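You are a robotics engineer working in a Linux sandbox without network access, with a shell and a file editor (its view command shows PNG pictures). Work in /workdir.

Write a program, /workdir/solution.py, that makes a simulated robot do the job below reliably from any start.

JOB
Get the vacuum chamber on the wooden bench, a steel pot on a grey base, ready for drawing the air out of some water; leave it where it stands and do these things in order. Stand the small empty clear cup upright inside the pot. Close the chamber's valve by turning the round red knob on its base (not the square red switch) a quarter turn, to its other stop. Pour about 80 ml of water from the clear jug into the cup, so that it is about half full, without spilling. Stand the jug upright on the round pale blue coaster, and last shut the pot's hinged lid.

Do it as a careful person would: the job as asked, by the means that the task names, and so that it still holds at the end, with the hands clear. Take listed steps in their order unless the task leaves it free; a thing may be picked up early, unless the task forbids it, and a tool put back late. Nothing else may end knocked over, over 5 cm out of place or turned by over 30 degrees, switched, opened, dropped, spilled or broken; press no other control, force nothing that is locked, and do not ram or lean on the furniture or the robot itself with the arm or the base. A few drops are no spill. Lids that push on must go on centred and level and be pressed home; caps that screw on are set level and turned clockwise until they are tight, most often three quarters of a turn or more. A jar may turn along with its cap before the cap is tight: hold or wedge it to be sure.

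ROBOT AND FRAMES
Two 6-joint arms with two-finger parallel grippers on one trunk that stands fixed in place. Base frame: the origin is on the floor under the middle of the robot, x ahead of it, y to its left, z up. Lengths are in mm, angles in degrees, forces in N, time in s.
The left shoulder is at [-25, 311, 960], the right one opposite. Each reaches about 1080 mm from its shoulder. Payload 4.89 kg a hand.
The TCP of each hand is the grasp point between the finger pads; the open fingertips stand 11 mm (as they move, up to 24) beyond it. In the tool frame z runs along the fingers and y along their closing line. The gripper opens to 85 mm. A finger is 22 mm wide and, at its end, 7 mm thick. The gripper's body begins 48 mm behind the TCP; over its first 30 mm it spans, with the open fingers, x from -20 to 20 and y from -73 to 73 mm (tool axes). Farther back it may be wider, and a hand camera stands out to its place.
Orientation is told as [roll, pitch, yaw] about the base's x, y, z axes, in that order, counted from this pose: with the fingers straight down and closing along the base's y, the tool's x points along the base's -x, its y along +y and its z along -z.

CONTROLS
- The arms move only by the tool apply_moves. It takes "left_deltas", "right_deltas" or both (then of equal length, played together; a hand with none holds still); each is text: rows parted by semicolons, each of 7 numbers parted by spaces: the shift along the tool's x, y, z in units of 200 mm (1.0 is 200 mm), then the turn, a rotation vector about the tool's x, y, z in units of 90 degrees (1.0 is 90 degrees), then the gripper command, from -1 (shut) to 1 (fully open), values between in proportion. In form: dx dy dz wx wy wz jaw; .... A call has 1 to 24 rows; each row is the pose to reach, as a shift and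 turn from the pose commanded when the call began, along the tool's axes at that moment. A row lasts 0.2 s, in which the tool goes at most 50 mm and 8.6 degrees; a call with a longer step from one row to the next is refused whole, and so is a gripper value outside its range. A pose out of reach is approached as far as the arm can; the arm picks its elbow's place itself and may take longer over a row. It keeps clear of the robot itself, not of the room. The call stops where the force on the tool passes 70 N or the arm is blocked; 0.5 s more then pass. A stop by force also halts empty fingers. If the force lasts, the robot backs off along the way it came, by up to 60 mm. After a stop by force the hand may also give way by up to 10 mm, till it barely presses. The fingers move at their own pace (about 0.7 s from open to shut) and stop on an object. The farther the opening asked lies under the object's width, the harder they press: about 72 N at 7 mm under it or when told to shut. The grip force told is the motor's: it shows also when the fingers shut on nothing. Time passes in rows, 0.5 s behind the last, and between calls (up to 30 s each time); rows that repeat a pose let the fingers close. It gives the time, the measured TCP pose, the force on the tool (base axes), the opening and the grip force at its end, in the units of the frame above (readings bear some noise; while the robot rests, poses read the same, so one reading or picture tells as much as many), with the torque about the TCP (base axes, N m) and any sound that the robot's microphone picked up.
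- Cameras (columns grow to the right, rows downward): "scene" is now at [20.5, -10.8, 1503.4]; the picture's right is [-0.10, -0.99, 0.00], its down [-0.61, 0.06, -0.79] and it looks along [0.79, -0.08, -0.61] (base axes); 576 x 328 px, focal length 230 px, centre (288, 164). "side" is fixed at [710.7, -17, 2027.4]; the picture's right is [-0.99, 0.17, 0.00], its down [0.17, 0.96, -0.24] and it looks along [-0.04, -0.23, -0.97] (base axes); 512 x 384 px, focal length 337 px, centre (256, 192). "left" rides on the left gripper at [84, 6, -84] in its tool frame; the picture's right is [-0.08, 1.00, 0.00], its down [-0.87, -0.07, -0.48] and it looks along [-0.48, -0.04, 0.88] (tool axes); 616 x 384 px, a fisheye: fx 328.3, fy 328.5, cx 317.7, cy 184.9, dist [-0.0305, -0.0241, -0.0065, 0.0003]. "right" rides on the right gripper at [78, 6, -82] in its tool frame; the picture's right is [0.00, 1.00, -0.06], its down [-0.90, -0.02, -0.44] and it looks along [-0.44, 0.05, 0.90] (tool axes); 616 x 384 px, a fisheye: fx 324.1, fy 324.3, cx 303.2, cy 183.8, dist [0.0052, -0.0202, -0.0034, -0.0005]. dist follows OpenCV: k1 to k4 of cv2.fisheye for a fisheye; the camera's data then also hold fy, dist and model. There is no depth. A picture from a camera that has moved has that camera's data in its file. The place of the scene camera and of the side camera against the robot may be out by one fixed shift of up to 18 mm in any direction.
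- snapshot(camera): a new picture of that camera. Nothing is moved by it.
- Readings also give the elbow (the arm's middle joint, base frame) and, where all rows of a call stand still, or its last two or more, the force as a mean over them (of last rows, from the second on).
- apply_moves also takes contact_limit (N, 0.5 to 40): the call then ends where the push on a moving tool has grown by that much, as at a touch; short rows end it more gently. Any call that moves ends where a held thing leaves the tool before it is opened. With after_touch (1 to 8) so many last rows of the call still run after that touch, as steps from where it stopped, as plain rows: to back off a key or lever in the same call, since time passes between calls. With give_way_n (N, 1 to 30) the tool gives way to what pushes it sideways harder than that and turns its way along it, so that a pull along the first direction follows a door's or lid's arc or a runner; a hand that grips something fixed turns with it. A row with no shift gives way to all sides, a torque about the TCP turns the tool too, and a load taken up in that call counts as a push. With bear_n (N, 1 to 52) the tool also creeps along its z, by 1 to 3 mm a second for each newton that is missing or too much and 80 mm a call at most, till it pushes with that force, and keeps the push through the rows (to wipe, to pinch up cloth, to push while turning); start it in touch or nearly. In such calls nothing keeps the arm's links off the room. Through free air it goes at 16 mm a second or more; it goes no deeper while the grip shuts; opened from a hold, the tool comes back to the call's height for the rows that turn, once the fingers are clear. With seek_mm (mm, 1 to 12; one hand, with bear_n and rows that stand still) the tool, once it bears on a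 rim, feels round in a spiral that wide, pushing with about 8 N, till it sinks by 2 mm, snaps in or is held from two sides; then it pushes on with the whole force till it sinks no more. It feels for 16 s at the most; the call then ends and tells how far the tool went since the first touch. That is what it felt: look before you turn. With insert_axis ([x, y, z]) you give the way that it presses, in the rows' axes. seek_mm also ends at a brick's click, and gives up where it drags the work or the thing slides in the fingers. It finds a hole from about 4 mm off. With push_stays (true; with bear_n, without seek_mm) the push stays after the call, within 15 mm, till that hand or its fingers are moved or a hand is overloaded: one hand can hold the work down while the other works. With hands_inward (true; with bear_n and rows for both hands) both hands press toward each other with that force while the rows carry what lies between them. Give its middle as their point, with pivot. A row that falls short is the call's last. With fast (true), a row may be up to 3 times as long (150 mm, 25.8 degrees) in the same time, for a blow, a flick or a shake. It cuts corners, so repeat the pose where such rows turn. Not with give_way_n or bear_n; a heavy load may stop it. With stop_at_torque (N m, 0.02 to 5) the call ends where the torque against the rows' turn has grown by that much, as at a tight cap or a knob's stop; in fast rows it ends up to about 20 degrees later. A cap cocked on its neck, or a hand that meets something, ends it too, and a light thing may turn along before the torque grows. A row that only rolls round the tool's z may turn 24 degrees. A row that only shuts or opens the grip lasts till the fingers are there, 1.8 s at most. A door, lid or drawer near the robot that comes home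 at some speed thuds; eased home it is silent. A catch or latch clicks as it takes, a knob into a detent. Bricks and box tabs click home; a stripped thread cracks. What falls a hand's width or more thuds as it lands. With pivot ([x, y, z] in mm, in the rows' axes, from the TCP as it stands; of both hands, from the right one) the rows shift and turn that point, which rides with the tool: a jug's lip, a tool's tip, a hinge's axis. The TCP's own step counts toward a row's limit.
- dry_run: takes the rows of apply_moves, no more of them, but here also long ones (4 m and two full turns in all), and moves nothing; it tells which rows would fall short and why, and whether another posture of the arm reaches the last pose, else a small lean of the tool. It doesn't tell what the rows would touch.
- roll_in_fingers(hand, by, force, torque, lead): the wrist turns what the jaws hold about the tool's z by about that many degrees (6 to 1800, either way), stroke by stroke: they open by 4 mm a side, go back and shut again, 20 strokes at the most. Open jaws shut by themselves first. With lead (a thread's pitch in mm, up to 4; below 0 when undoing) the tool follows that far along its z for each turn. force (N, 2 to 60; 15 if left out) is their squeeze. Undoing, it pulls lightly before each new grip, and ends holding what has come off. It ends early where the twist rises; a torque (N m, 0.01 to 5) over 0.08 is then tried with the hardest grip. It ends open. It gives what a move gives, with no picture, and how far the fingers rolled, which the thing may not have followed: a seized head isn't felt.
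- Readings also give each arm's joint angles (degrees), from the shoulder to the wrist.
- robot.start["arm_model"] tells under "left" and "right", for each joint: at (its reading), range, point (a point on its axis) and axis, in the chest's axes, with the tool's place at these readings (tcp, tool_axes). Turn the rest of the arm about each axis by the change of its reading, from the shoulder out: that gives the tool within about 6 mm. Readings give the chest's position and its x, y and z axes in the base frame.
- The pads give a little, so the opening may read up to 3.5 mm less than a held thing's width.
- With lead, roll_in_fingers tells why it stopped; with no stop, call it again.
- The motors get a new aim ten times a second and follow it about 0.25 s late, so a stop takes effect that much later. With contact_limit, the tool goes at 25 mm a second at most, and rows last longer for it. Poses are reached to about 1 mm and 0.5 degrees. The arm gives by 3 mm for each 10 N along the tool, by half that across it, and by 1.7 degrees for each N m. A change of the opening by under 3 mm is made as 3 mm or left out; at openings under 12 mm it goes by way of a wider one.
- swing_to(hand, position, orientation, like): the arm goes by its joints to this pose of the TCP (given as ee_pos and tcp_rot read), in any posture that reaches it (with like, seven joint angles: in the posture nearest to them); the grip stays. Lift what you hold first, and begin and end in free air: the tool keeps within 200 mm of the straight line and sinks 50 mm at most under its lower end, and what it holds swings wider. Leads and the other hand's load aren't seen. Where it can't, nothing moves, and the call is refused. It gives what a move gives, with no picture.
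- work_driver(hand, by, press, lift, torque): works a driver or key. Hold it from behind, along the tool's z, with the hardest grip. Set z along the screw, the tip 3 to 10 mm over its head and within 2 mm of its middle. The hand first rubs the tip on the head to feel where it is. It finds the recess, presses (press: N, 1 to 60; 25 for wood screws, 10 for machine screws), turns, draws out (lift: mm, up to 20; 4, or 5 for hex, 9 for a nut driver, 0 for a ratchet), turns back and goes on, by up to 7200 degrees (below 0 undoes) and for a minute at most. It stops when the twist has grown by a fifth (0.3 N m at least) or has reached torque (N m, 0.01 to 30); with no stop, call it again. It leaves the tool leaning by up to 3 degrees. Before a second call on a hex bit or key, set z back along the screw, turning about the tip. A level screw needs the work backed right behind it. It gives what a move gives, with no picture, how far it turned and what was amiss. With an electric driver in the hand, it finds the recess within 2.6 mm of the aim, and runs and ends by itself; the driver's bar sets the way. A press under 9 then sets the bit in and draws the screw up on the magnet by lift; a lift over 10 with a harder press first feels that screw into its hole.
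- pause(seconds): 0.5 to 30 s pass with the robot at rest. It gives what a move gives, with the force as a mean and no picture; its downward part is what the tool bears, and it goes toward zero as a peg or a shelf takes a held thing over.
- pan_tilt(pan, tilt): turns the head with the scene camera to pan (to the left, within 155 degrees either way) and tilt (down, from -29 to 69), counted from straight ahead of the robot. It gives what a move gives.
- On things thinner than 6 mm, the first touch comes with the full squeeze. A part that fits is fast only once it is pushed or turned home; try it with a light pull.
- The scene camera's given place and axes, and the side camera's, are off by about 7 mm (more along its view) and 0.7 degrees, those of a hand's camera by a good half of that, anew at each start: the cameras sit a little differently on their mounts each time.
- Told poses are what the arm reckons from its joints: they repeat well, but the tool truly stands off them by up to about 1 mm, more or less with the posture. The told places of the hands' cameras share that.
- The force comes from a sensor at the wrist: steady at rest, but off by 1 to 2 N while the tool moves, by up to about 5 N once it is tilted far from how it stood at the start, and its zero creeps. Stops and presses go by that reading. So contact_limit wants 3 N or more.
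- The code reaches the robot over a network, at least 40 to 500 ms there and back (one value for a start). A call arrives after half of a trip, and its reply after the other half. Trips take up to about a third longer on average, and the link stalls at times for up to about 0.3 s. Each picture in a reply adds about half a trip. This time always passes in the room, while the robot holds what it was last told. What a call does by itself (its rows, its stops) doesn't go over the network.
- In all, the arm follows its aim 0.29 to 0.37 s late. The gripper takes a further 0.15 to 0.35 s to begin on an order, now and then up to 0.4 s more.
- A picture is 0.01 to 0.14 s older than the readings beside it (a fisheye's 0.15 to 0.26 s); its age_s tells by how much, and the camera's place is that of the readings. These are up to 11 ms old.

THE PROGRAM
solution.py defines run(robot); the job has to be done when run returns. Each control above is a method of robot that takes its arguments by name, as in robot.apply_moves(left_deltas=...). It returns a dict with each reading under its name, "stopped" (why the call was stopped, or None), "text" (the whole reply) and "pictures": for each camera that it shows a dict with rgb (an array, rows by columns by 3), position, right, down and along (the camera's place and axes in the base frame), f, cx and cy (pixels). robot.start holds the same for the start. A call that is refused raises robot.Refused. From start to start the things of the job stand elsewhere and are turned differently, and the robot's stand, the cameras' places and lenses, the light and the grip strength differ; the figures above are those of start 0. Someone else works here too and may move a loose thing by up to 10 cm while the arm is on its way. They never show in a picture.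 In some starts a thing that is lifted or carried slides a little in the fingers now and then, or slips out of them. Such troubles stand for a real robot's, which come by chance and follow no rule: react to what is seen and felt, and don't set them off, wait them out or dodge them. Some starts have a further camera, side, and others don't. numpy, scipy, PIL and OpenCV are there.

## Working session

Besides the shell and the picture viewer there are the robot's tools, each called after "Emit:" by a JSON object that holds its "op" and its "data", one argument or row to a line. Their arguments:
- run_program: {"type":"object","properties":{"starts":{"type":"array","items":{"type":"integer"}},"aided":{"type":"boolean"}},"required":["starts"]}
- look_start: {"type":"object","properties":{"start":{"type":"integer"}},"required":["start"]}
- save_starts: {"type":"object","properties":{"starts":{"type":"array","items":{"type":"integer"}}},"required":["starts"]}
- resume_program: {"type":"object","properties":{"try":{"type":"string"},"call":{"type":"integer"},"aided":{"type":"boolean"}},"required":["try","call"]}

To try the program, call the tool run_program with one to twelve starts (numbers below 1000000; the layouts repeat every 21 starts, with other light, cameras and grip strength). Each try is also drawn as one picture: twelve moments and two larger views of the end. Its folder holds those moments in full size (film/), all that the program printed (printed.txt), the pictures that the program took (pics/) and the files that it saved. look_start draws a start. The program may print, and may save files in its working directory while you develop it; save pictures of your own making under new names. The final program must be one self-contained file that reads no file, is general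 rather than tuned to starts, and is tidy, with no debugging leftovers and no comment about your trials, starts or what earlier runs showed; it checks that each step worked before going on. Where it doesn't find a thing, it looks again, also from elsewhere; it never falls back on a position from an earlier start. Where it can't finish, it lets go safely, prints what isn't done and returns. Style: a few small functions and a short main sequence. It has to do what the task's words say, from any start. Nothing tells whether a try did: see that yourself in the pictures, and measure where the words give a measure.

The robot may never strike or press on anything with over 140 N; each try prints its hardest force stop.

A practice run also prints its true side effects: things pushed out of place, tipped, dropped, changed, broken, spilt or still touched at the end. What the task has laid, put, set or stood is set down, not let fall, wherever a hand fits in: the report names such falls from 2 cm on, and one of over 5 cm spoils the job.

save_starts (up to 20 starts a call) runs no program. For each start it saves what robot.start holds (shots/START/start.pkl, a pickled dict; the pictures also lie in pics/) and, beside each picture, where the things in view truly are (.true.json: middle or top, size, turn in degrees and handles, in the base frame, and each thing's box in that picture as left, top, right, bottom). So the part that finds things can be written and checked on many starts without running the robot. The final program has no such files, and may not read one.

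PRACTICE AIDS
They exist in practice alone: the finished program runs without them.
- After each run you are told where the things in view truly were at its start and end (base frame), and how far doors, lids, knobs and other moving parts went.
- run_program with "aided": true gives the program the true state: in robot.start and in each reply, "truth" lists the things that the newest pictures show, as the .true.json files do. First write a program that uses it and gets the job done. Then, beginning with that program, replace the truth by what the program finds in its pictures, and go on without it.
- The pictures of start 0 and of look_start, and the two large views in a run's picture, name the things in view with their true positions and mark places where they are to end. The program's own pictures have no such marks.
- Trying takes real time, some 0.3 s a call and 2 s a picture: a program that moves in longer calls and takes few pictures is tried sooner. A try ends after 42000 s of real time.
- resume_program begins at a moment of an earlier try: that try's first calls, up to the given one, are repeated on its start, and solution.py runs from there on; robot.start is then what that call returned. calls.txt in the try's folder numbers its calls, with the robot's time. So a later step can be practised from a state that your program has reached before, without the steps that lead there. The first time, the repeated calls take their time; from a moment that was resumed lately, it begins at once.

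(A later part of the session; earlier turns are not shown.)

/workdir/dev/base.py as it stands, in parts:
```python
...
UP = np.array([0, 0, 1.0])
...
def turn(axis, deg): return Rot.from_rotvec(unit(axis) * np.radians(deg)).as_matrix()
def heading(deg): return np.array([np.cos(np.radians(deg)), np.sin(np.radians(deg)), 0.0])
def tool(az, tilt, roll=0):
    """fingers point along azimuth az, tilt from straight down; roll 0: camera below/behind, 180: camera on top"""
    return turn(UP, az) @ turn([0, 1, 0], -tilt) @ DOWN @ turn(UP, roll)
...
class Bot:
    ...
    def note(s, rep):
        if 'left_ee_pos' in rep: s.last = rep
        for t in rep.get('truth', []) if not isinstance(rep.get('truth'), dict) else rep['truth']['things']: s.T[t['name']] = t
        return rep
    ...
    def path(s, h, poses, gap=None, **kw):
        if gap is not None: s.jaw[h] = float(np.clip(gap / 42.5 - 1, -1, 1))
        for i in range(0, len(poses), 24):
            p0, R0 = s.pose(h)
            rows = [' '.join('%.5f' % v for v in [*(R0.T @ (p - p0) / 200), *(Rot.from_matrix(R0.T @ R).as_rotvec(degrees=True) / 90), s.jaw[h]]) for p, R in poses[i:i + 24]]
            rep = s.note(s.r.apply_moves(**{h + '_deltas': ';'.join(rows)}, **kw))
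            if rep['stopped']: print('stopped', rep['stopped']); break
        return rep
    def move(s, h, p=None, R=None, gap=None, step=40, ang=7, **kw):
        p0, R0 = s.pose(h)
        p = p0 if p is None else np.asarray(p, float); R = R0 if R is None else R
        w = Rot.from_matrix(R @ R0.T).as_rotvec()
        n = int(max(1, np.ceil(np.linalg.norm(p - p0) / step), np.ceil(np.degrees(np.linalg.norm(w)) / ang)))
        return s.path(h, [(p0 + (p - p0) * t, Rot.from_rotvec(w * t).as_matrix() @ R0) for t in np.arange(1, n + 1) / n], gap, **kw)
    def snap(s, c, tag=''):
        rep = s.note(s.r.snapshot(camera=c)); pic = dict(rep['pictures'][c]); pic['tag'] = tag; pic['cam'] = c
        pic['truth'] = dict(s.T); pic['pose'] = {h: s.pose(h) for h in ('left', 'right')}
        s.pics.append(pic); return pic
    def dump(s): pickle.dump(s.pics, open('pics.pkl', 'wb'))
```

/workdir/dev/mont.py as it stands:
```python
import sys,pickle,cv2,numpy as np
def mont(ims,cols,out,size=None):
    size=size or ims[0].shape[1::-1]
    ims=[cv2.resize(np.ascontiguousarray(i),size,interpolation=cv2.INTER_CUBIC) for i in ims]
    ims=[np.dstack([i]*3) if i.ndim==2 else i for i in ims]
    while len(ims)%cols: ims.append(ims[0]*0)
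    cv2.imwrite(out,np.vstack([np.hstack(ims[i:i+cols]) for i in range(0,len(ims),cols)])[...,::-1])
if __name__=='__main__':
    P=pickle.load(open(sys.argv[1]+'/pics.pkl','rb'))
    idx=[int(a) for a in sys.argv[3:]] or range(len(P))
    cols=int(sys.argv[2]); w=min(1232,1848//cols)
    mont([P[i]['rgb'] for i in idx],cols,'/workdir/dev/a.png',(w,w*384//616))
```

View /workdir/dev/a.png

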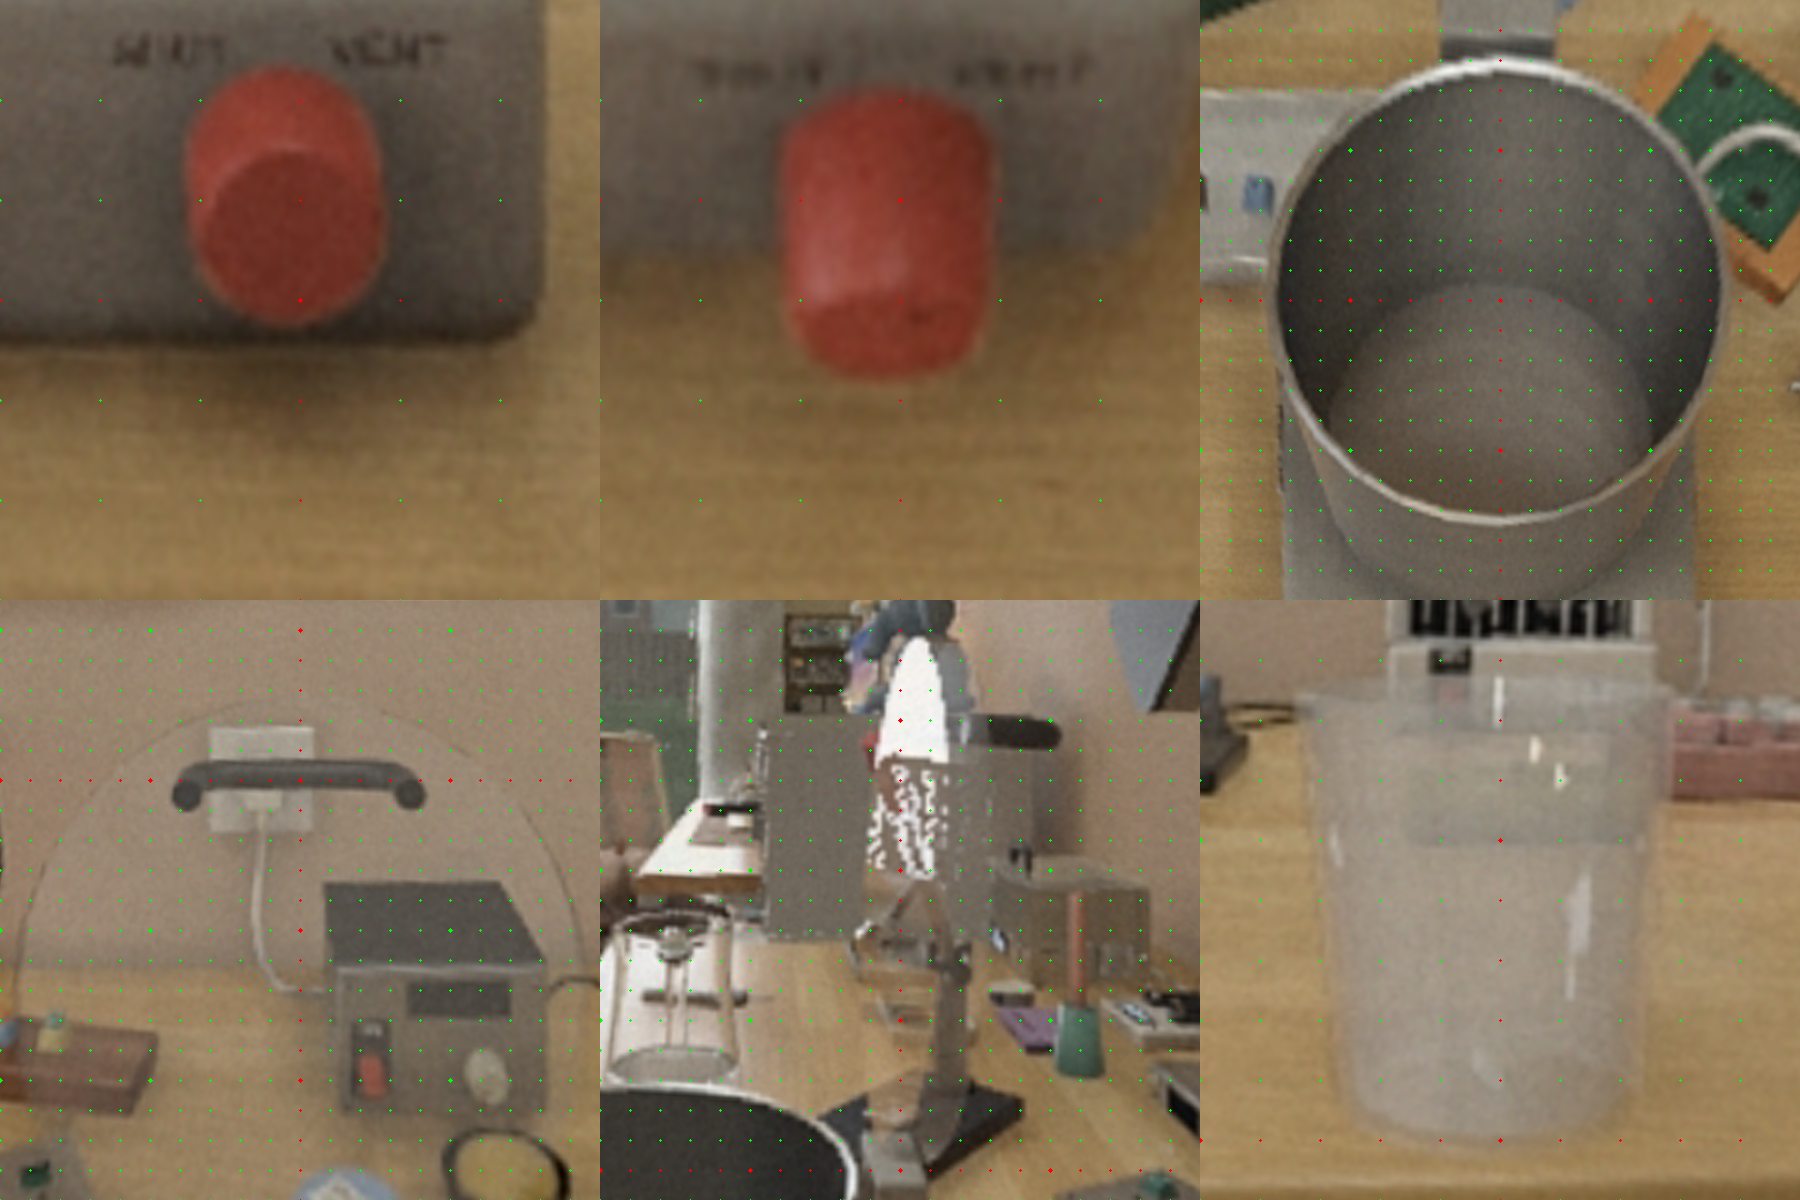

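Emit:
{"op": "run_program", "data": {
  "starts": [9],
  "aided": true
}}

```text
start 9: the program ran to its end; ended at 213 s after 53 calls; force stops 0; side effects: none; picture: runs/004_start9/film.png
truly, at the start (base frame, mm): mixing cup middle [580.0, -291.0, 838.0], turned -168.0 degrees; vacuum chamber pot top [695.0, 57.0, 859.0], turned -88.0 degrees; vacuum chamber vent valve dial middle [577.0, -16.0, 828.0], turned to 90.0 degrees (shut 0.0, open 90.0); water jug middle [668.0, 394.0, 887.0], turned 95.0 degrees; resin coaster middle [587.0, 247.0, 807.0], turned -13.0 degrees; vacuum chamber lid middle [794.0, 61.0, 1052.0], turned to 95.0 degrees (shut 0.0, open 95.0)
truly, at the end (base frame, mm): mixing cup middle [694.0, 58.0, 894.0], turned -168.0 degrees; vacuum chamber pot top [695.0, 57.0, 859.0], turned -88.0 degrees; vacuum chamber vent valve dial middle [577.0, -16.0, 828.0], turned to 0.0 degrees (shut 0.0, open 90.0); water jug middle [668.0, 394.0, 887.0], turned 95.0 degrees; resin coaster middle [587.0, 247.0, 807.0], turned -13.0 degrees; vacuum chamber lid middle [794.0, 61.0, 1052.0], turned to 95.0 degrees (shut 0.0, open 95.0); vacuum chamber plug middle [762.0, -124.0, 818.0], turned -171.0 degrees; vacuum chamber middle [687.0, 57.0, 880.0], turned -88.0 degrees; vacuum chamber pump switch middle [571.0, 122.0, 823.0], turned to -0.0 degrees (shut 0.0, open 44.0); vacuum chamber cord middle [841.0, -75.0, 822.0]; printed case middle [826.0, -304.0, 813.0], turned -85.0 degrees
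truly, parts that move: vacuum chamber vent valve dial turns from 0 (shut) to 90 (open) degrees: 90 at the start, -0 to 90 on the way, 0 at the end; vacuum chamber lid turns from 0 (shut) to 95 (open) degrees: 95 at the start, 95 to 95 on the way, 95 at the end; test keyboard control key slides from 0 (shut) to 4 (open) mm: -0 at the start, -0 to -0 on the way, -0 at the end; test keyboard system key slides from 0 (shut) to 4 (open) mm: -0 at the start, -0 to -0 on the way, -0 at the end; test keyboard alt key slides from 0 (shut) to 4 (open) mm: -0 at the start, -0 to -0 on the way, -0 at the end; test keyboard shift key slides from 0 (shut) to 4 (open) mm: -0 at the start, -0 to -0 on the way, -0 at the end; test keyboard z key slides from 0 (shut) to 4 (open) mm: -0 at the start, -0 to -0 on the way, -0 at the end; test keyboard caps key slides from 0 (shut) to 4 (open) mm: -0 at the start, -0 to -0 on the way, -0 at the end
T [0.31, -0.1, 0.26] gap 34.4 0.0 None {}
grip t 183.8 [564.6, -21.3, 838.7] [27.8, -26.8, -11.7] F [0.5, -1.8, -2.5] [0.47, -2.09, -2.59] T [0.3, -0.05, 0.28] gap 21.1 20.8 None {}
psi 15 t 185.5 [564.5, -19.5, 839.0] [17.4, -28.9, -6.8] F [2.8, -4.4, -1.8] None T [0.19, 0.11, 0.22] gap 21.1 20.2 None {}
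80.6
psi 5 t 187.1 [564.6, -17.4, 839.5] [5.6, -29.9, -0.8] F [3.5, -3.7, -4.3] None T [0.19, -0.04, -0.07] gap 21.1 20.1 None {}
70.2
psi -5 t 189.0 [564.4, -15.4, 839.7] [-5.8, -29.8, 4.9] F [5.5, -5.7, -4.0] None T [0.11, -0.25, -0.11] gap 21.1 19.6 None {}
60.2
psi -15 t 190.6 [564.3, -13.3, 839.0] [-17.3, -28.8, 10.5] F [5.0, -9.3, -2.4] None T [0.07, 0.06, 0.16] gap 21.1 19.9 None {}
50.1
psi -25 t 192.3 [564.4, -11.4, 838.6] [-28.1, -27.0, 15.7] F [6.3, -8.6, -4.8] None T [0.05, -0.04, 0.24] gap 21.1 19.6 None {}
40.3
open t 193.9 [564.4, -11.4, 838.6] [-28.2, -27.0, 15.7] F [0.3, -1.5, -1.5] [0.14, -1.58, -1.67] T [0.11, -0.12, 0.11] gap 34.1 0.1 None {}
{'name': 'vacuum chamber vent valve dial', 'centre': [577.0, -16.0, 828.0], 'handles': [[576.0, -16.0, 828.0]], 'moves': 'turns', 'axis': [1.0, 0.04, 0.0], 'pivot': [587.0, -15.0, 828.0], 'now': 40.3, 'shut_open': [0.0, 90.0]}
at knob t 197.6 [563.8, -21.0, 838.7] [28.6, -27.0, -11.7] F [0.3, -1.6, -2.5] None T [0.25, -0.09, 0.23] gap 33.5 0.0 None {}
grip t 199.4 [563.8, -21.4, 838.4] [28.5, -26.9, -11.7] F [0.7, -1.8, -2.3] [0.48, -2.13, -2.48] T [0.27, -0.06, 0.23] gap 21.7 19.8 None {}
psi 15 t 201.1 [563.7, -19.4, 839.1] [16.8, -28.8, -6.2] F [-3.1, -4.5, -4.2] None T [0.2, -0.25, 0.17] gap 21.7 19.9 None {}
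30.5
psi 5 t 202.7 [563.9, -17.5, 839.7] [5.9, -29.8, -0.8] F [-2.6, -4.3, -3.6] None T [0.15, -0.02, 0.15] gap 21.7 19.9 None {}
20.9
psi -5 t 204.3 [563.6, -15.4, 839.7] [-6.1, -29.8, 5.1] F [-2.4, -7.0, -6.0] None T [0.06, -0.3, 0.14] gap 21.7 20.0 None {}
10.5
psi -15 t 205.9 [563.7, -13.4, 839.2] [-17.4, -28.7, 10.6] F [-7.1, -10.3, -4.0] None T [0.04, -0.04, 0.13] gap 21.7 20.8 None {}
0.7
psi -25 t 208.1 [563.7, -12.3, 837.3] [-28.0, -26.8, 15.2] F [-7.2, -13.2, -2.0] None T [0.18, -0.13, 0.03] gap 21.1 18.6 None {}
-0.0
open t 209.8 [563.6, -12.4, 837.4] [-28.0, -26.8, 15.2] F [-0.6, -1.1, -1.3] [-0.44, -1.26, -1.27] T [0.08, -0.2, 0.12] gap 33.5 0.1 None {}
{'name': 'vacuum chamber vent valve dial', 'centre': [577.0, -16.0, 828.0], 'handles': [[576.0, -16.0, 828.0]], 'moves': 'turns', 'axis': [1.0, 0.04, 0.0], 'pivot': [587.0, -15.0, 828.0], 'now': 0.0, 'shut_open': [0.0, 90.0]}
```

```bash
cd /workdir; head -24 runs/004_start9/printed.txt; python3 dev/mont.py runs/004_start9 3 0 1 2 3 4 5
```

```text
1 1.6 [0.06, 0.02, -0.12] [0.02, 0.0, -0.01] [-0.01, 0.0, 0.01]
1 3.1 [0.05, 0.04, -0.1] [0.02, -0.04, -0.02] [-0.02, 0.02, 0.02]
1 4.6 [0.06, 0.03, -0.1] [-0.03, -0.03, -0.03] [0.04, 0.01, 0.01]
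1 6.2 [0.06, 0.06, -0.12] [-0.06, -0.06, -0.06] [-0.01, 0.03, 0.01]
1 7.7 [0.06, 0.05, -0.09] [0.0, -0.07, -0.08] [0.0, 0.0, 0.0]
1 9.3 [0.07, 0.04, -0.09] [-0.03, -0.06, -0.09] [0.0, -0.01, 0.01]
5 14.8 [0.04, 0.05, -0.06] [0.0, -0.04, -0.08] [-0.03, 0.0, 0.01]
5 20.3 [0.01, 0.05, -0.02] [0.0, -0.05, -0.11] [-0.02, -0.01, 0.0]
5 25.9 [-0.04, 0.05, 0.0] [0.03, -0.03, -0.08] [0.02, 0.0, 0.01]
5 31.4 [0.04, 0.04, 0.0] [0.02, -0.02, -0.06] [-0.05, -0.03, 0.01]
30 62.0 [0.17, 0.04, 0.08] [0.0, -0.04, -0.03] [0.0, 0.04, 0.0]
30 92.5 [0.31, 0.0, -0.02] [0.03, -0.09, -0.08] [-0.04, 0.06, 0.01]
30 123.1 [0.44, 0.17, -0.12] [0.05, -0.11, -0.1] [-0.04, 0.07, 0.02]
30 153.6 [0.39, 0.13, -0.12] [0.11, -0.11, -0.18] [-0.03, 0.04, 0.02]
cup t 160.7 [580.8, -291.3, 859.7] [-0.1, -0.1, 2.0] F [1.1, -0.4, 0.8] [1.06, -0.35, 0.5] T [0.08, 0.16, 0.01] gap 65.1 23.3 None {}
lift t 162.3 [579.8, -290.8, 1058.5] [-0.1, 0.0, 2.0] F [0.4, 0.0, -0.3] None T [0.02, 0.05, -0.01] gap 65.1 23.0 None {}
in t 168.2 [694.6, 58.0, 938.4] [-0.2, -0.1, 2.0] F [1.1, -0.6, -0.1] None T [0.09, 0.15, 0.01] gap 65.1 23.1 None {}
stopped stopped in row 15 (right hand): the force on the tool changed by as much as was asked; the commanded pose now lies on the row's line, as far along as the tool got
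down t 171.7 [694.5, 57.9, 915.5] [-0.1, -0.1, 2.0] F [0.2, -0.5, 0.5] None T [0.1, 0.05, 0.0] gap 65.1 23.2 stopped in row 15 (right hand): the force on the tool changed by as much as was asked; the commanded pose now lies on the row's line, as far along as the tool got {'stopped in row 15 (right hand)': "the force on the tool changed by as much as was asked; the commanded pose now lies on the row's line, as far along as the tool got"}
open t 172.9 [694.5, 57.9, 915.5] [-0.1, -0.1, 2.0] F [0.4, -0.3, 0.2] [0.58, -0.25, 0.07] T [0.07, 0.07, 0.0] gap 74.7 0.1 None {}
{'name': 'mixing cup', 'centre': [694.0, 58.0, 894.0], 'size': [66.0, 64.0, 70.0], 'yaw': -168.0, 'tilt': 0, 'foot_top_z': [859.0, 929.0]}
at knob t 182.4 [564.7, -21.6, 838.8] [27.9, -26.8, -12.0] F [0.4, -2.1, -2.6] None T [0.31, -0.1, 0.26] gap 34.4 0.0 None {}
grip t 183.8 [564.6, -21.3, 838.7] [27.8, -26.8, -11.7] F [0.5, -1.8, -2.5] [0.47, -2.09, -2.59] T [0.3, -0.05, 0.28] gap 21.1 20.8 None {}
psi 15 t 185.5 [564.5, -19.5, 839.0] [17.4, -28.9, -6.8] F [2.8, -4.4, -1.8] None T [0.19, 0.11, 0.22] gap 21.1 20.2 None {}
```

View /workdir/dev/a.png

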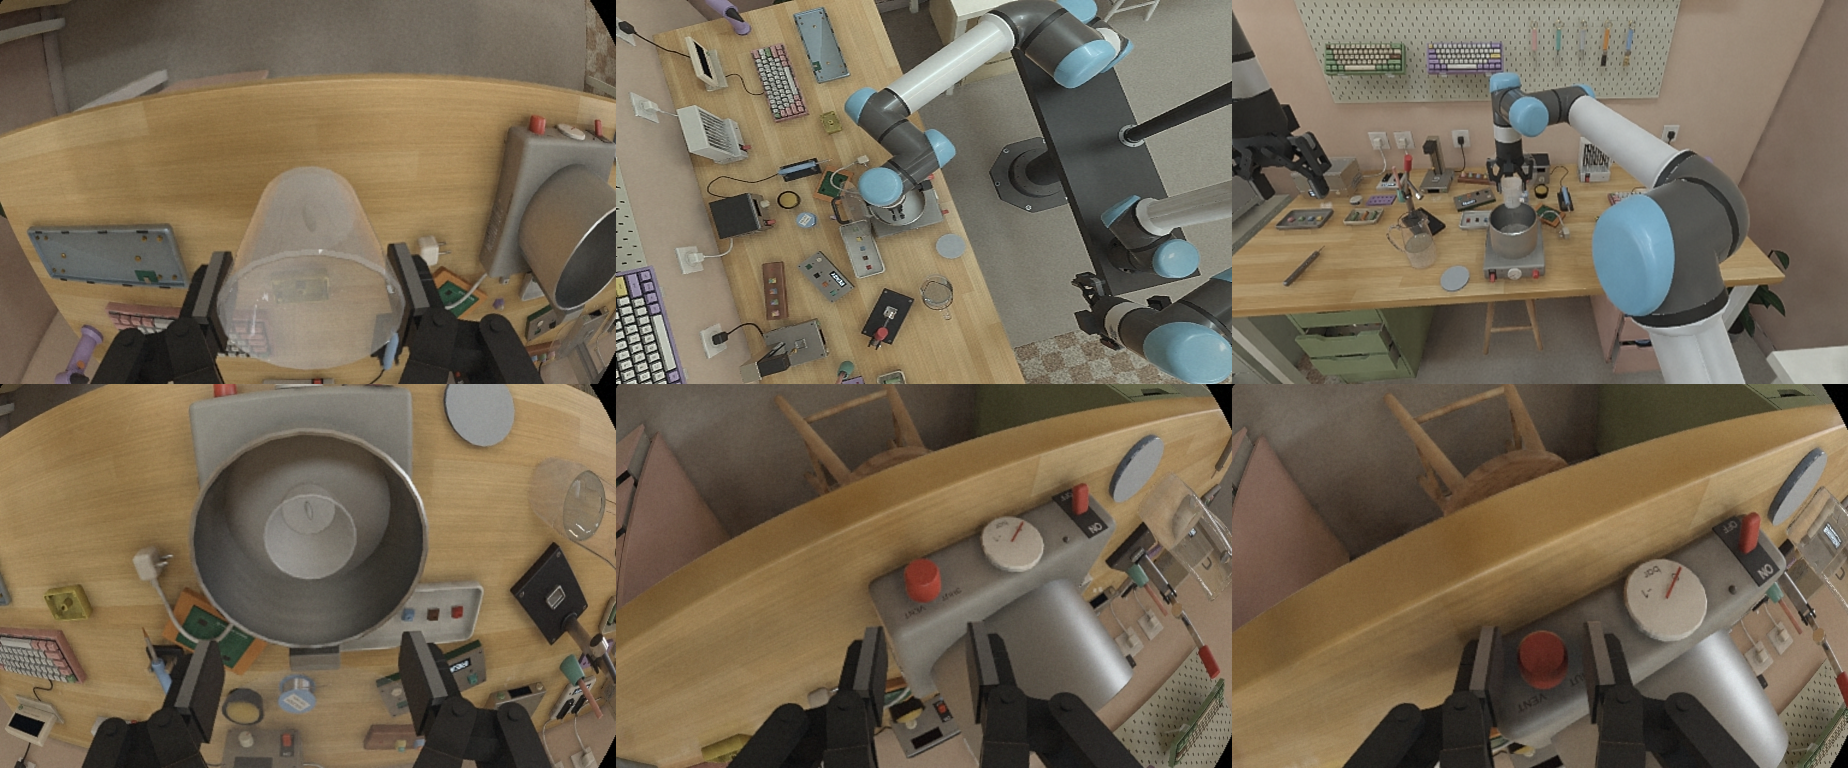

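View /workdir/runs/004_start9/film.png

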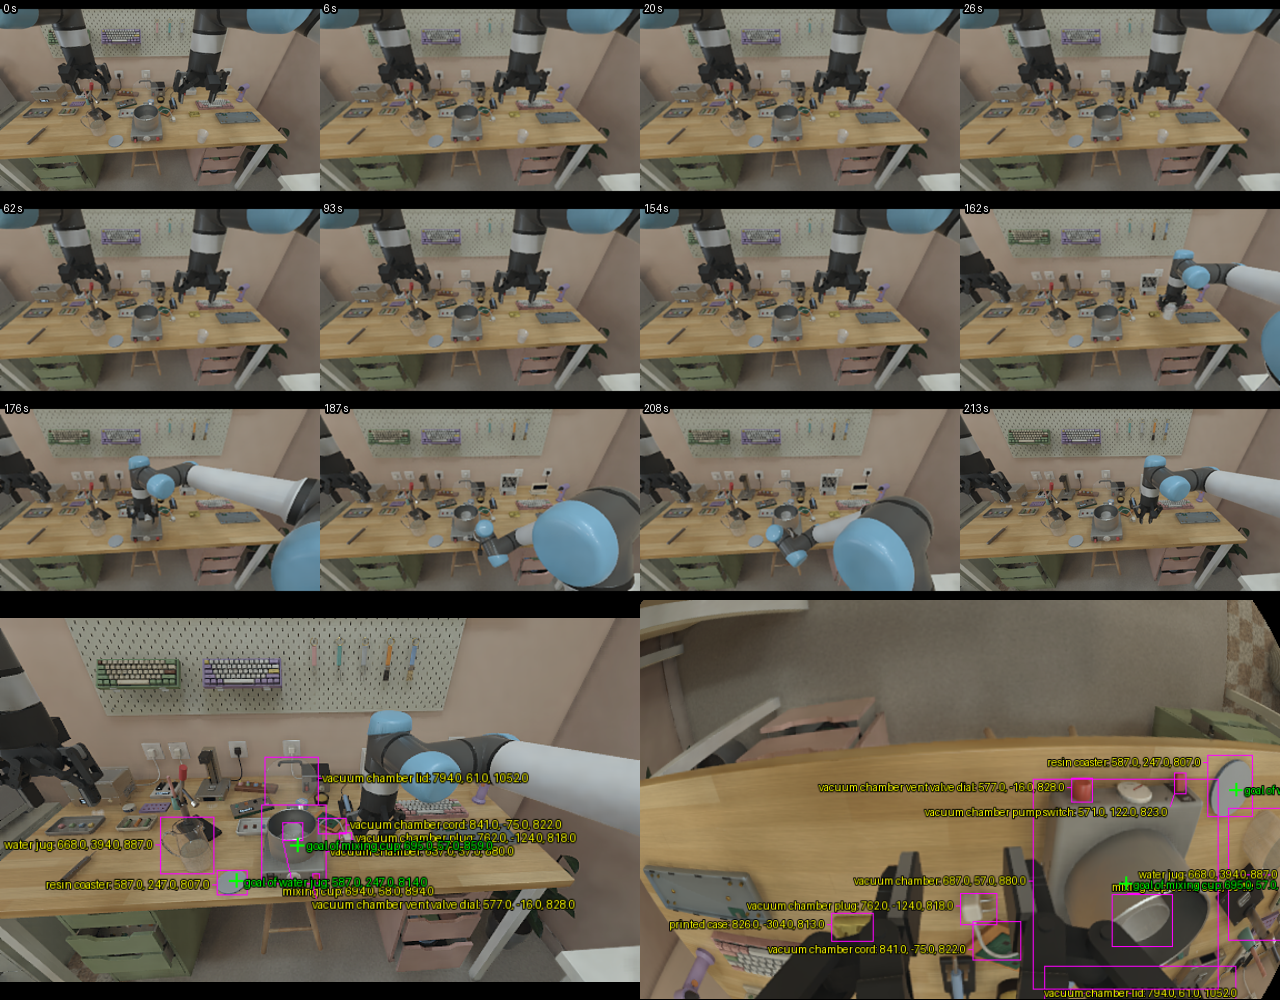

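```bash
cd /workdir; cat >> dev/base.py <<'E'
def show(rep, h, tag=''):
    print(tag, 't', rep['time'], rep[h+'_ee_pos'], rep[h+'_tcp_rot'], 'F', rep.get(h+'_mean force') or rep[h+'_force'], 'T', rep[h+'_wrist_torque'], 'gap', rep[h+'_finger_gap'], rep[h+'_grasp_force'], {k: str(v)[:100] for k, v in rep.items() if not k.startswith(('left_', 'right_', 'chest', 'head', 'left joints', 'right joints')) and k not in ('text', 'time', 'stopped', 'truth', 'pictures')})
E
cat > dev/e3.py <<'E'
def run(robot):
    b = Bot(robot); T = b.T; b.snap('scene'); b.snap('side')
    J = lambda: print('   jug', {k: T['water jug'].get(k) for k in T['water jug'] if k not in ('name', 'size', 'box')})
    h = 'left'
    for r, z, tilt in [(58, 140, 0), (69, 135, 30), (77, 122, 0), (80, 112, 60)]:
        j = T['water jug']; hd = heading(j['yaw']); o = np.array(j['centre']) - hd * 22.5 - UP * 84
        R = tool(j['yaw'] + 180, tilt); p = o + hd * r + UP * z
        b.move(h, p - R[:, 2] * 90, R, gap=45)
        show(b.move(h, p, R, step=10, contact_limit=5), h, 'at'); b.snap(h)
        show(b.move(h, gap=0), h, 'grip'); b.snap('side'); J()
        b.move(h, p + UP * 30, R, step=5); show(b.note(robot.pause(seconds=1)), h, 'lift'); J()
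        show(b.note(robot.pause(seconds=8)), h, 'wait'); J()
        show(b.move(h, p - UP * 3, R, step=3, contact_limit=8), h, 'down'); J()
        show(b.move(h, gap=45), h, 'open'); J()
        b.move(h, p - R[:, 2] * 90, R)
    b.dump()
E
cat dev/base.py dev/e3.py > solution.py
```

```text
(no output)
```

Emit:
{"op": "resume_program", "data": {
  "try": "004_start9",
  "call": 53,
  "aided": true
}}

```text
start 9: the program ran to its end; ended at 316 s after 46 calls; force stops 0; side effects: none; picture: runs/005_start9/film.png
truly, at the start (base frame, mm): mixing cup middle [580.0, -291.0, 838.0], turned -168.0 degrees; vacuum chamber pot top [695.0, 57.0, 859.0], turned -88.0 degrees; vacuum chamber vent valve dial middle [577.0, -16.0, 828.0], turned to 90.0 degrees (shut 0.0, open 90.0); water jug middle [668.0, 394.0, 887.0], turned 95.0 degrees; resin coaster middle [587.0, 247.0, 807.0], turned -13.0 degrees; vacuum chamber lid middle [794.0, 61.0, 1052.0], turned to 95.0 degrees (shut 0.0, open 95.0)
truly, at the end (base frame, mm): mixing cup middle [694.0, 58.0, 894.0], turned -168.0 degrees; vacuum chamber pot top [695.0, 57.0, 859.0], turned -88.0 degrees; vacuum chamber vent valve dial middle [577.0, -16.0, 828.0], turned to 0.0 degrees (shut 0.0, open 90.0); water jug middle [671.0, 393.0, 887.0], turned 94.0 degrees; resin coaster middle [587.0, 247.0, 807.0], turned -13.0 degrees; vacuum chamber lid middle [794.0, 61.0, 1052.0], turned to 95.0 degrees (shut 0.0, open 95.0); switch opener lever middle [830.0, 428.0, 1019.0], turned to 60.0 degrees (shut 60.0, open 0.0); switch opener middle [836.0, 434.0, 869.0], turned -39.0 degrees; electric screwdriver middle [652.0, 763.0, 811.0], turned -8.0 degrees; rechargeable battery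 middle [882.0, 649.0, 814.0], turned -87.0 degrees; rechargeable battery middle [882.0, 684.0, 814.0], turned -89.0 degrees; battery tray middle [880.0, 685.0, 813.0], turned -88.0 degrees; lubing brush middle [1000.0, 574.0, 882.0], turned -88.0 degrees; vacuum chamber plug middle [762.0, -124.0, 818.0], turned -171.0 degrees; vacuum chamber middle [687.0, 57.0, 880.0], turned -88.0 degrees; keyboard switch middle [847.0, 254.0, 815.0], turned -81.0 degrees
truly, parts that move: vacuum chamber vent valve dial turns from 0 (shut) to 90 (open) degrees: 90 at the start, -0 to 90 on the way, 0 at the end; vacuum chamber lid turns from 0 (shut) to 95 (open) degrees: 95 at the start, 95 to 95 on the way, 95 at the end; test keyboard control key slides from 0 (shut) to 4 (open) mm: -0 at the start, -0 to -0 on the way, -0 at the end; test keyboard system key slides from 0 (shut) to 4 (open) mm: -0 at the start, -0 to -0 on the way, -0 at the end; test keyboard alt key slides from 0 (shut) to 4 (open) mm: -0 at the start, -0 to -0 on the way, -0 at the end; test keyboard shift key slides from 0 (shut) to 4 (open) mm: -0 at the start, -0 to -0 on the way, -0 at the end; test keyboard z key slides from 0 (shut) to 4 (open) mm: -0 at the start, -0 to -0 on the way, -0 at the end; test keyboard caps key slides from 0 (shut) to 4 (open) mm: -0 at the start, -0 to -0 on the way, -0 at the end
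': [800.0, 1000.0], 'handles': [[667.0, 437.0, 940.0]]}
stopped stopped in row 3 (left hand): the force on the tool changed by as much as was asked; the commanded pose now lies on the row's line, as far along as the tool got
down t 285.8 [667.7, 429.0, 952.9] [-0.1, -0.4, -85.3] F [1.2, -0.3, -6.6] T [0.34, 0.22, -0.02] gap 16.7 51.0 {'stopped in row 3 (left hand)': "the force on the tool changed by as much as was asked; the commanded pose now lies on the row's line"}
   jug {'centre': [671.0, 381.0, 899.0], 'yaw': 94.0, 'tilt': 15, 'foot_top_z': [800.0, 998.0], 'handles': [[667.0, 437.0, 938.0]]}
open t 287.0 [667.8, 429.0, 953.0] [0.0, 0.1, -85.3] F [0.89, -0.38, -1.54] T [0.03, 0.13, 0.01] gap 45.3 0.1 {}
   jug {'centre': [670.0, 394.0, 887.0], 'yaw': 94.0, 'tilt': 0, 'foot_top_z': [803.0, 971.0], 'handles': [[666.0, 458.0, 910.0]]}
at t 296.3 [665.6, 451.3, 914.7] [0.4, -59.9, -86.3] F [1.7, 1.1, -1.7] T [-0.32, 0.1, -0.25] gap 45.6 0.0 {}
grip t 298.0 [665.7, 451.3, 914.7] [0.0, -60.1, -86.0] F [1.12, 1.18, -1.63] T [-0.29, 0.16, -0.08] gap 16.4 50.8 {}
   jug {'centre': [670.0, 394.0, 887.0], 'yaw': 94.0, 'tilt': 0, 'foot_top_z': [803.0, 971.0], 'handles': [[665.0, 458.0, 910.0]]}
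lift t 301.8 [666.3, 452.6, 945.0] [0.2, -60.1, -86.2] F [1.63, 0.6, -10.45] T [0.26, 0.12, -0.25] gap 16.4 50.8 {}
   jug {'centre': [671.0, 395.0, 917.0], 'yaw': 94.0, 'tilt': 0, 'foot_top_z': [833.0, 1001.0], 'handles': [[666.0, 459.0, 940.0]]}
wait t 310.3 [666.3, 452.6, 945.0] [0.2, -60.1, -86.2] F [1.71, 0.57, -10.52] T [0.25, 0.12, -0.26] gap 16.4 51.1 {}
   jug {'centre': [671.0, 395.0, 917.0], 'yaw': 94.0, 'tilt': 0, 'foot_top_z': [833.0, 1001.0], 'handles': [[666.0, 459.0, 940.0]]}
stopped stopped in row 12 (left hand): the force on the tool changed by as much as was asked; the commanded pose now lies on the row's line, as far along as the tool got
down t 313.5 [666.7, 450.8, 915.0] [-0.1, -60.3, -85.9] F [1.4, 0.7, -8.5] T [0.2, 0.11, -0.23] gap 16.4 50.7 {'stopped in row 12 (left hand)': "the force on the tool changed by as much as was asked; the commanded pose now lies on the row's line"}
   jug {'centre': [671.0, 393.0, 887.0], 'yaw': 94.0, 'tilt': 0, 'foot_top_z': [803.0, 971.0], 'handles': [[666.0, 457.0, 910.0]]}
open t 314.8 [665.5, 450.6, 914.3] [-0.1, -60.3, -85.9] F [1.72, 0.92, -3.26] T [-0.35, 0.1, -0.28] gap 45.0 0.1 {}
   jug {'centre': [671.0, 393.0, 887.0], 'yaw': 94.0, 'tilt': 0, 'foot_top_z': [803.0, 971.0], 'handles': [[666.0, 457.0, 910.0]]}
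```

```bash
cd /workdir; head -33 runs/005_start9/printed.txt | grep -v ^stopped | cut -c1-150; python3 dev/mont.py runs/005_start9 3 0 2 4 6 3 7
```

```text
at t 220.4 [665.4, 429.1, 943.1] [0.3, -0.2, -84.7] F [0.7, 0.1, -0.2] T [-0.01, 0.09, 0.02] gap 45.3 0.0 {}
grip t 222.5 [664.2, 429.5, 943.2] [0.4, 0.0, -84.7] F [0.44, -0.13, 0.57] T [-0.06, -0.07, -0.04] gap 22.9 51.2 {}
   jug {'centre': [668.0, 394.0, 887.0], 'yaw': 96.0, 'tilt': 0, 'foot_top_z': [803.0, 971.0], 'handles': [[661.0, 458.0, 910.0]]}
lift t 225.9 [665.5, 429.3, 972.3] [0.2, 0.4, -84.7] F [-0.09, -0.35, -8.73] T [0.33, 0.0, -0.01] gap 22.3 50.6 {}
   jug {'centre': [668.0, 407.0, 912.0], 'yaw': 96.0, 'tilt': 13, 'foot_top_z': [814.0, 1010.0], 'handles': [[662.0, 465.0, 949.0]]}
wait t 234.5 [665.6, 429.3, 972.4] [0.2, 0.4, -84.7] F [-0.11, -0.32, -8.7] T [0.26, 0.02, -0.01] gap 22.3 50.9 {}
   jug {'centre': [668.0, 407.0, 912.0], 'yaw': 96.0, 'tilt': 13, 'foot_top_z': [814.0, 1010.0], 'handles': [[662.0, 465.0, 949.0]]}
down t 236.7 [665.2, 428.8, 957.9] [-0.5, -0.3, -84.9] F [1.1, 0.0, -8.0] T [0.2, 0.18, -0.04] gap 22.3 50.5 {'stopped in row 8 (left hand)': "the for
   jug {'centre': [667.0, 406.0, 898.0], 'yaw': 95.0, 'tilt': 12, 'foot_top_z': [800.0, 995.0], 'handles': [[661.0, 464.0, 933.0]]}
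open t 237.9 [665.2, 428.8, 958.1] [-0.4, -0.3, -84.9] F [0.61, 0.28, -2.23] T [-0.01, 0.09, -0.01] gap 45.6 0.0 {}
   jug {'centre': [672.0, 375.0, 887.0], 'yaw': 95.0, 'tilt': 0, 'foot_top_z': [803.0, 971.0], 'handles': [[666.0, 439.0, 910.0]]}
at t 244.7 [667.9, 421.6, 937.6] [-0.4, -30.3, -84.7] F [0.7, 1.0, -1.1] T [-0.21, 0.08, -0.09] gap 45.6 0.2 {}
grip t 246.8 [667.9, 421.6, 937.7] [-0.3, -30.3, -84.7] F [0.57, 1.03, -0.86] T [0.06, 0.31, -0.12] gap 16.4 50.9 {}
   jug {'centre': [672.0, 375.0, 887.0], 'yaw': 95.0, 'tilt': 0, 'foot_top_z': [803.0, 971.0], 'handles': [[666.0, 439.0, 910.0]]}
lift t 250.4 [667.6, 421.1, 967.2] [-0.1, -29.7, -84.9] F [1.74, 0.56, -9.74] T [0.3, 0.25, -0.15] gap 16.4 50.2 {}
   jug {'centre': [672.0, 375.0, 916.0], 'yaw': 95.0, 'tilt': 1, 'foot_top_z': [831.0, 1001.0], 'handles': [[666.0, 439.0, 939.0]]}
wait t 259.0 [667.6, 421.1, 967.2] [-0.1, -29.7, -84.9] F [1.79, 0.54, -9.71] T [0.29, 0.27, -0.15] gap 16.4 50.9 {}
   jug {'centre': [672.0, 375.0, 916.0], 'yaw': 95.0, 'tilt': 1, 'foot_top_z': [831.0, 1001.0], 'handles': [[666.0, 439.0, 939.0]]}
down t 262.3 [667.3, 421.4, 937.9] [0.0, -30.4, -85.1] F [1.3, 0.7, -6.2] T [0.22, 0.3, -0.13] gap 16.4 50.6 {'stopped in row 11 (left hand)': "the fo
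   jug {'centre': [672.0, 375.0, 887.0], 'yaw': 95.0, 'tilt': 0, 'foot_top_z': [803.0, 971.0], 'handles': [[666.0, 439.0, 910.0]]}
open t 263.8 [667.8, 421.0, 937.5] [0.0, -30.4, -85.1] F [1.45, 0.72, -2.03] T [-0.19, 0.18, -0.13] gap 45.0 0.1 {}
   jug {'centre': [672.0, 375.0, 887.0], 'yaw': 95.0, 'tilt': 0, 'foot_top_z': [803.0, 971.0], 'handles': [[666.0, 439.0, 910.0]]}
at t 270.8 [667.3, 429.4, 924.9] [-0.1, -0.3, -84.7] F [0.8, 0.1, -0.4] T [-0.01, 0.12, 0.02] gap 45.0 0.0 {}
grip t 272.3 [667.4, 429.5, 925.0] [-0.1, -0.2, -84.7] F [0.74, 0.29, -0.05] T [-0.14, 0.52, -0.02] gap 16.7 50.7 {}
   jug {'centre': [672.0, 375.0, 887.0], 'yaw': 95.0, 'tilt': 0, 'foot_top_z': [803.0, 971.0], 'handles': [[667.0, 439.0, 910.0]]}
lift t 276.0 [667.4, 429.1, 955.0] [-0.1, 0.0, -85.2] F [0.46, 0.49, -5.76] T [0.23, 0.06, -0.01] gap 16.7 51.5 {}
   jug {'centre': [671.0, 382.0, 900.0], 'yaw': 95.0, 'tilt': 16, 'foot_top_z': [800.0, 1000.0], 'handles': [[667.0, 437.0, 940.0]]}
wait t 284.5 [667.4, 429.0, 955.1] [-0.1, -0.1, -85.2] F [0.54, 0.36, -5.4] T [0.14, 0.1, -0.01] gap 16.7 50.6 {}
   jug {'centre': [671.0, 382.0, 900.0], 'yaw': 95.0, 'tilt': 16, 'foot_top_z': [800.0, 1000.0], 'handles': [[667.0, 437.0, 940.0]]}
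down t 285.8 [667.7, 429.0, 952.9] [-0.1, -0.4, -85.3] F [1.2, -0.3, -6.6] T [0.34, 0.22, -0.02] gap 16.7 51.0 {'stopped in row 3 (left hand)': "the f
```

View /workdir/dev/a.png

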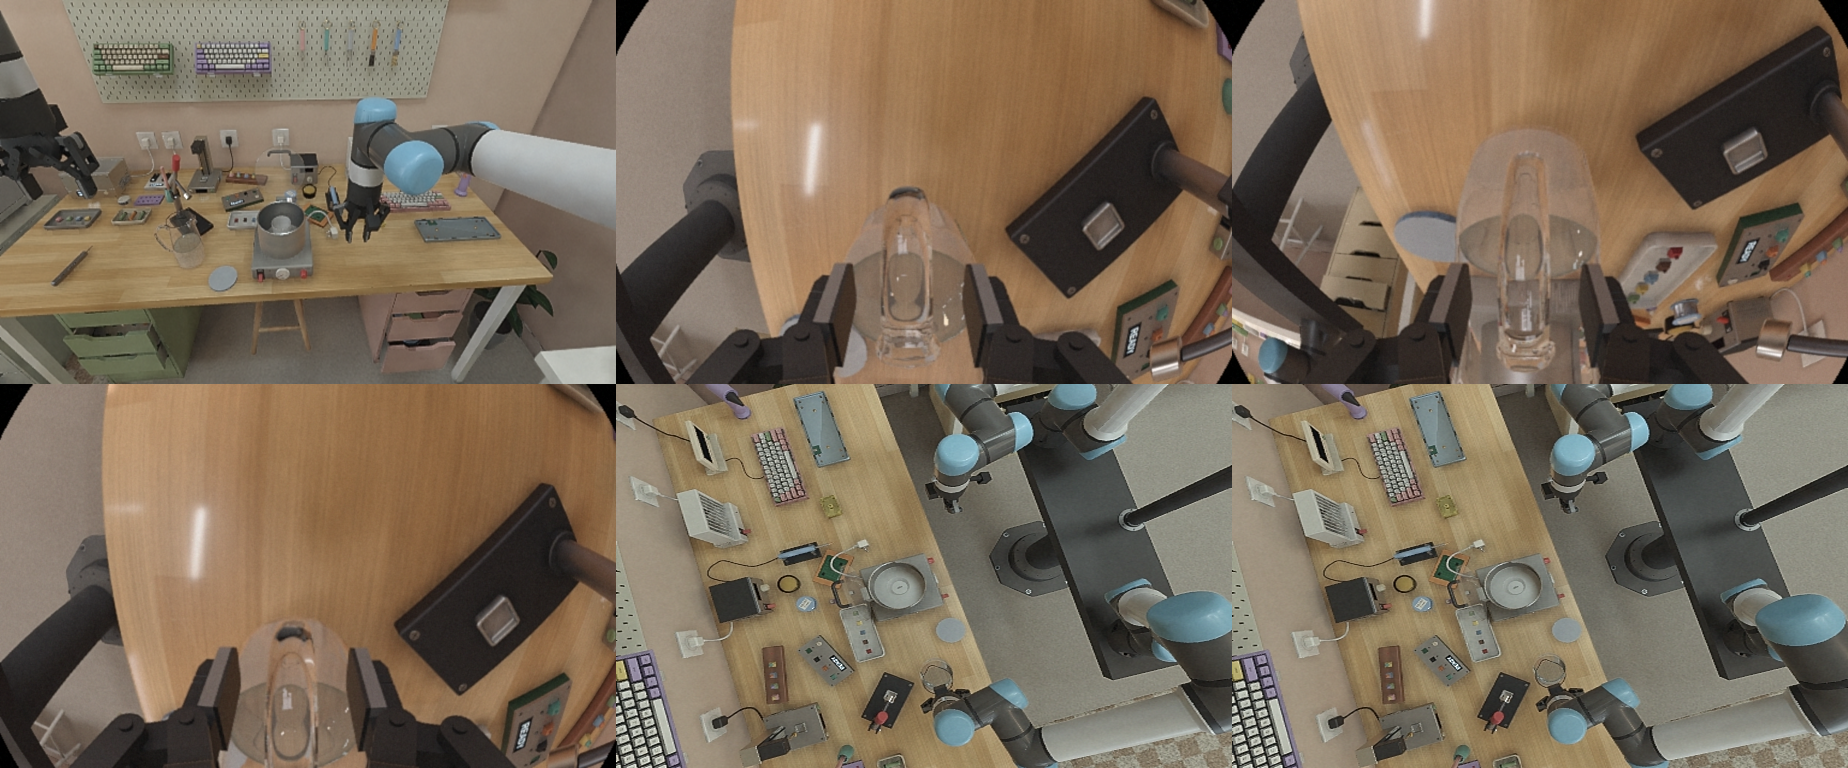

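```bash
cd /workdir; cat > dev/e4.py <<'E'
def run(robot):
    b = Bot(robot); T = b.T; b.snap('scene')
    J = lambda: (T['water jug']['centre'], T['water jug']['tilt'], T['water jug']['handles'])
    h = 'left'
    for r, z, tilt, g in [(69, 135, 30, 14), (63, 135, 30, 14), (66, 130, 45, 14), (73, 132, 45, 14), (80, 112, 60, 14), (76, 122, 60, 14), (65, 139, 15, 14), (58, 138, 15, 0), (66, 141, 0, 0), (52, 141, 0, 0), (64, 135, 30, 0)]:
        j = T['water jug']; hd = heading(j['yaw']); o = np.array(j['centre']) - hd * 22.5 - UP * 84
        R = tool(j['yaw'] + 180, tilt); p = o + hd * r + UP * z
        b.move(h, p - R[:, 2] * 20, R, gap=35)
        b.move(h, p, R, step=10); j0 = J()
        rep = b.move(h, gap=g)
        rep = b.move(h, p + UP * 25, R, step=8); print((r, z, tilt, g), rep['left_finger_gap'], rep['left_grasp_force'], j0, J())
        if r == 64: break
        b.move(h, p, R, step=8)
        b.move(h, gap=35)
        b.move(h, p - R[:, 2] * 20, R)
    pot = np.array(T['vacuum chamber pot']['top']); az = -88
    b.move('right', pot + [-40, -230, 240], tool(80, 50))
    def pose(th, lip):
        M = turn(heading(az + 90), th)
        return lip + M @ (-heading(az) * (48 + r) + UP * (z - 168)), M @ tool(az, tilt)
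    def lip(th): return pot - heading(az) * 8 + UP * (99 + 12 + 70 / np.tan(np.radians(th)))
    b.move(h, *pose(0, pot - heading(az) * 130 + UP * 200))
    b.move(h, *pose(40, lip(40)), ang=4); b.snap('right')
    for th in [45, 50, 54, 58] + list(np.arange(60, 90, 1.0)):
        rep = b.path(h, [pose(th, lip(th))] * 4); F = rep['left_mean force']
        print(th, rep['time'], F, rep['left_wrist_torque'], J(), [k for k in rep if 'sound' in k or 'heard' in k])
        if th == 60: F0 = F[2]
        if th > 60 and F[2] - F0 > 0.15: b.snap('right')
        if th > 60 and F[2] - F0 > 0.6: break
    for i in range(4): show(b.note(robot.pause(seconds=0.5)), h)
    b.snap('right'); b.snap('left'); print(T['water jug'], T['mixing cup'])
    for th in [th - 3, 60, 50, 40]:
        b.move(h, *pose(th, lip(th))); show(b.note(robot.pause(seconds=0.5)), h, th)
    b.dump()
E
cat dev/base.py dev/e4.py > solution.py
```

```text
(no output)
```

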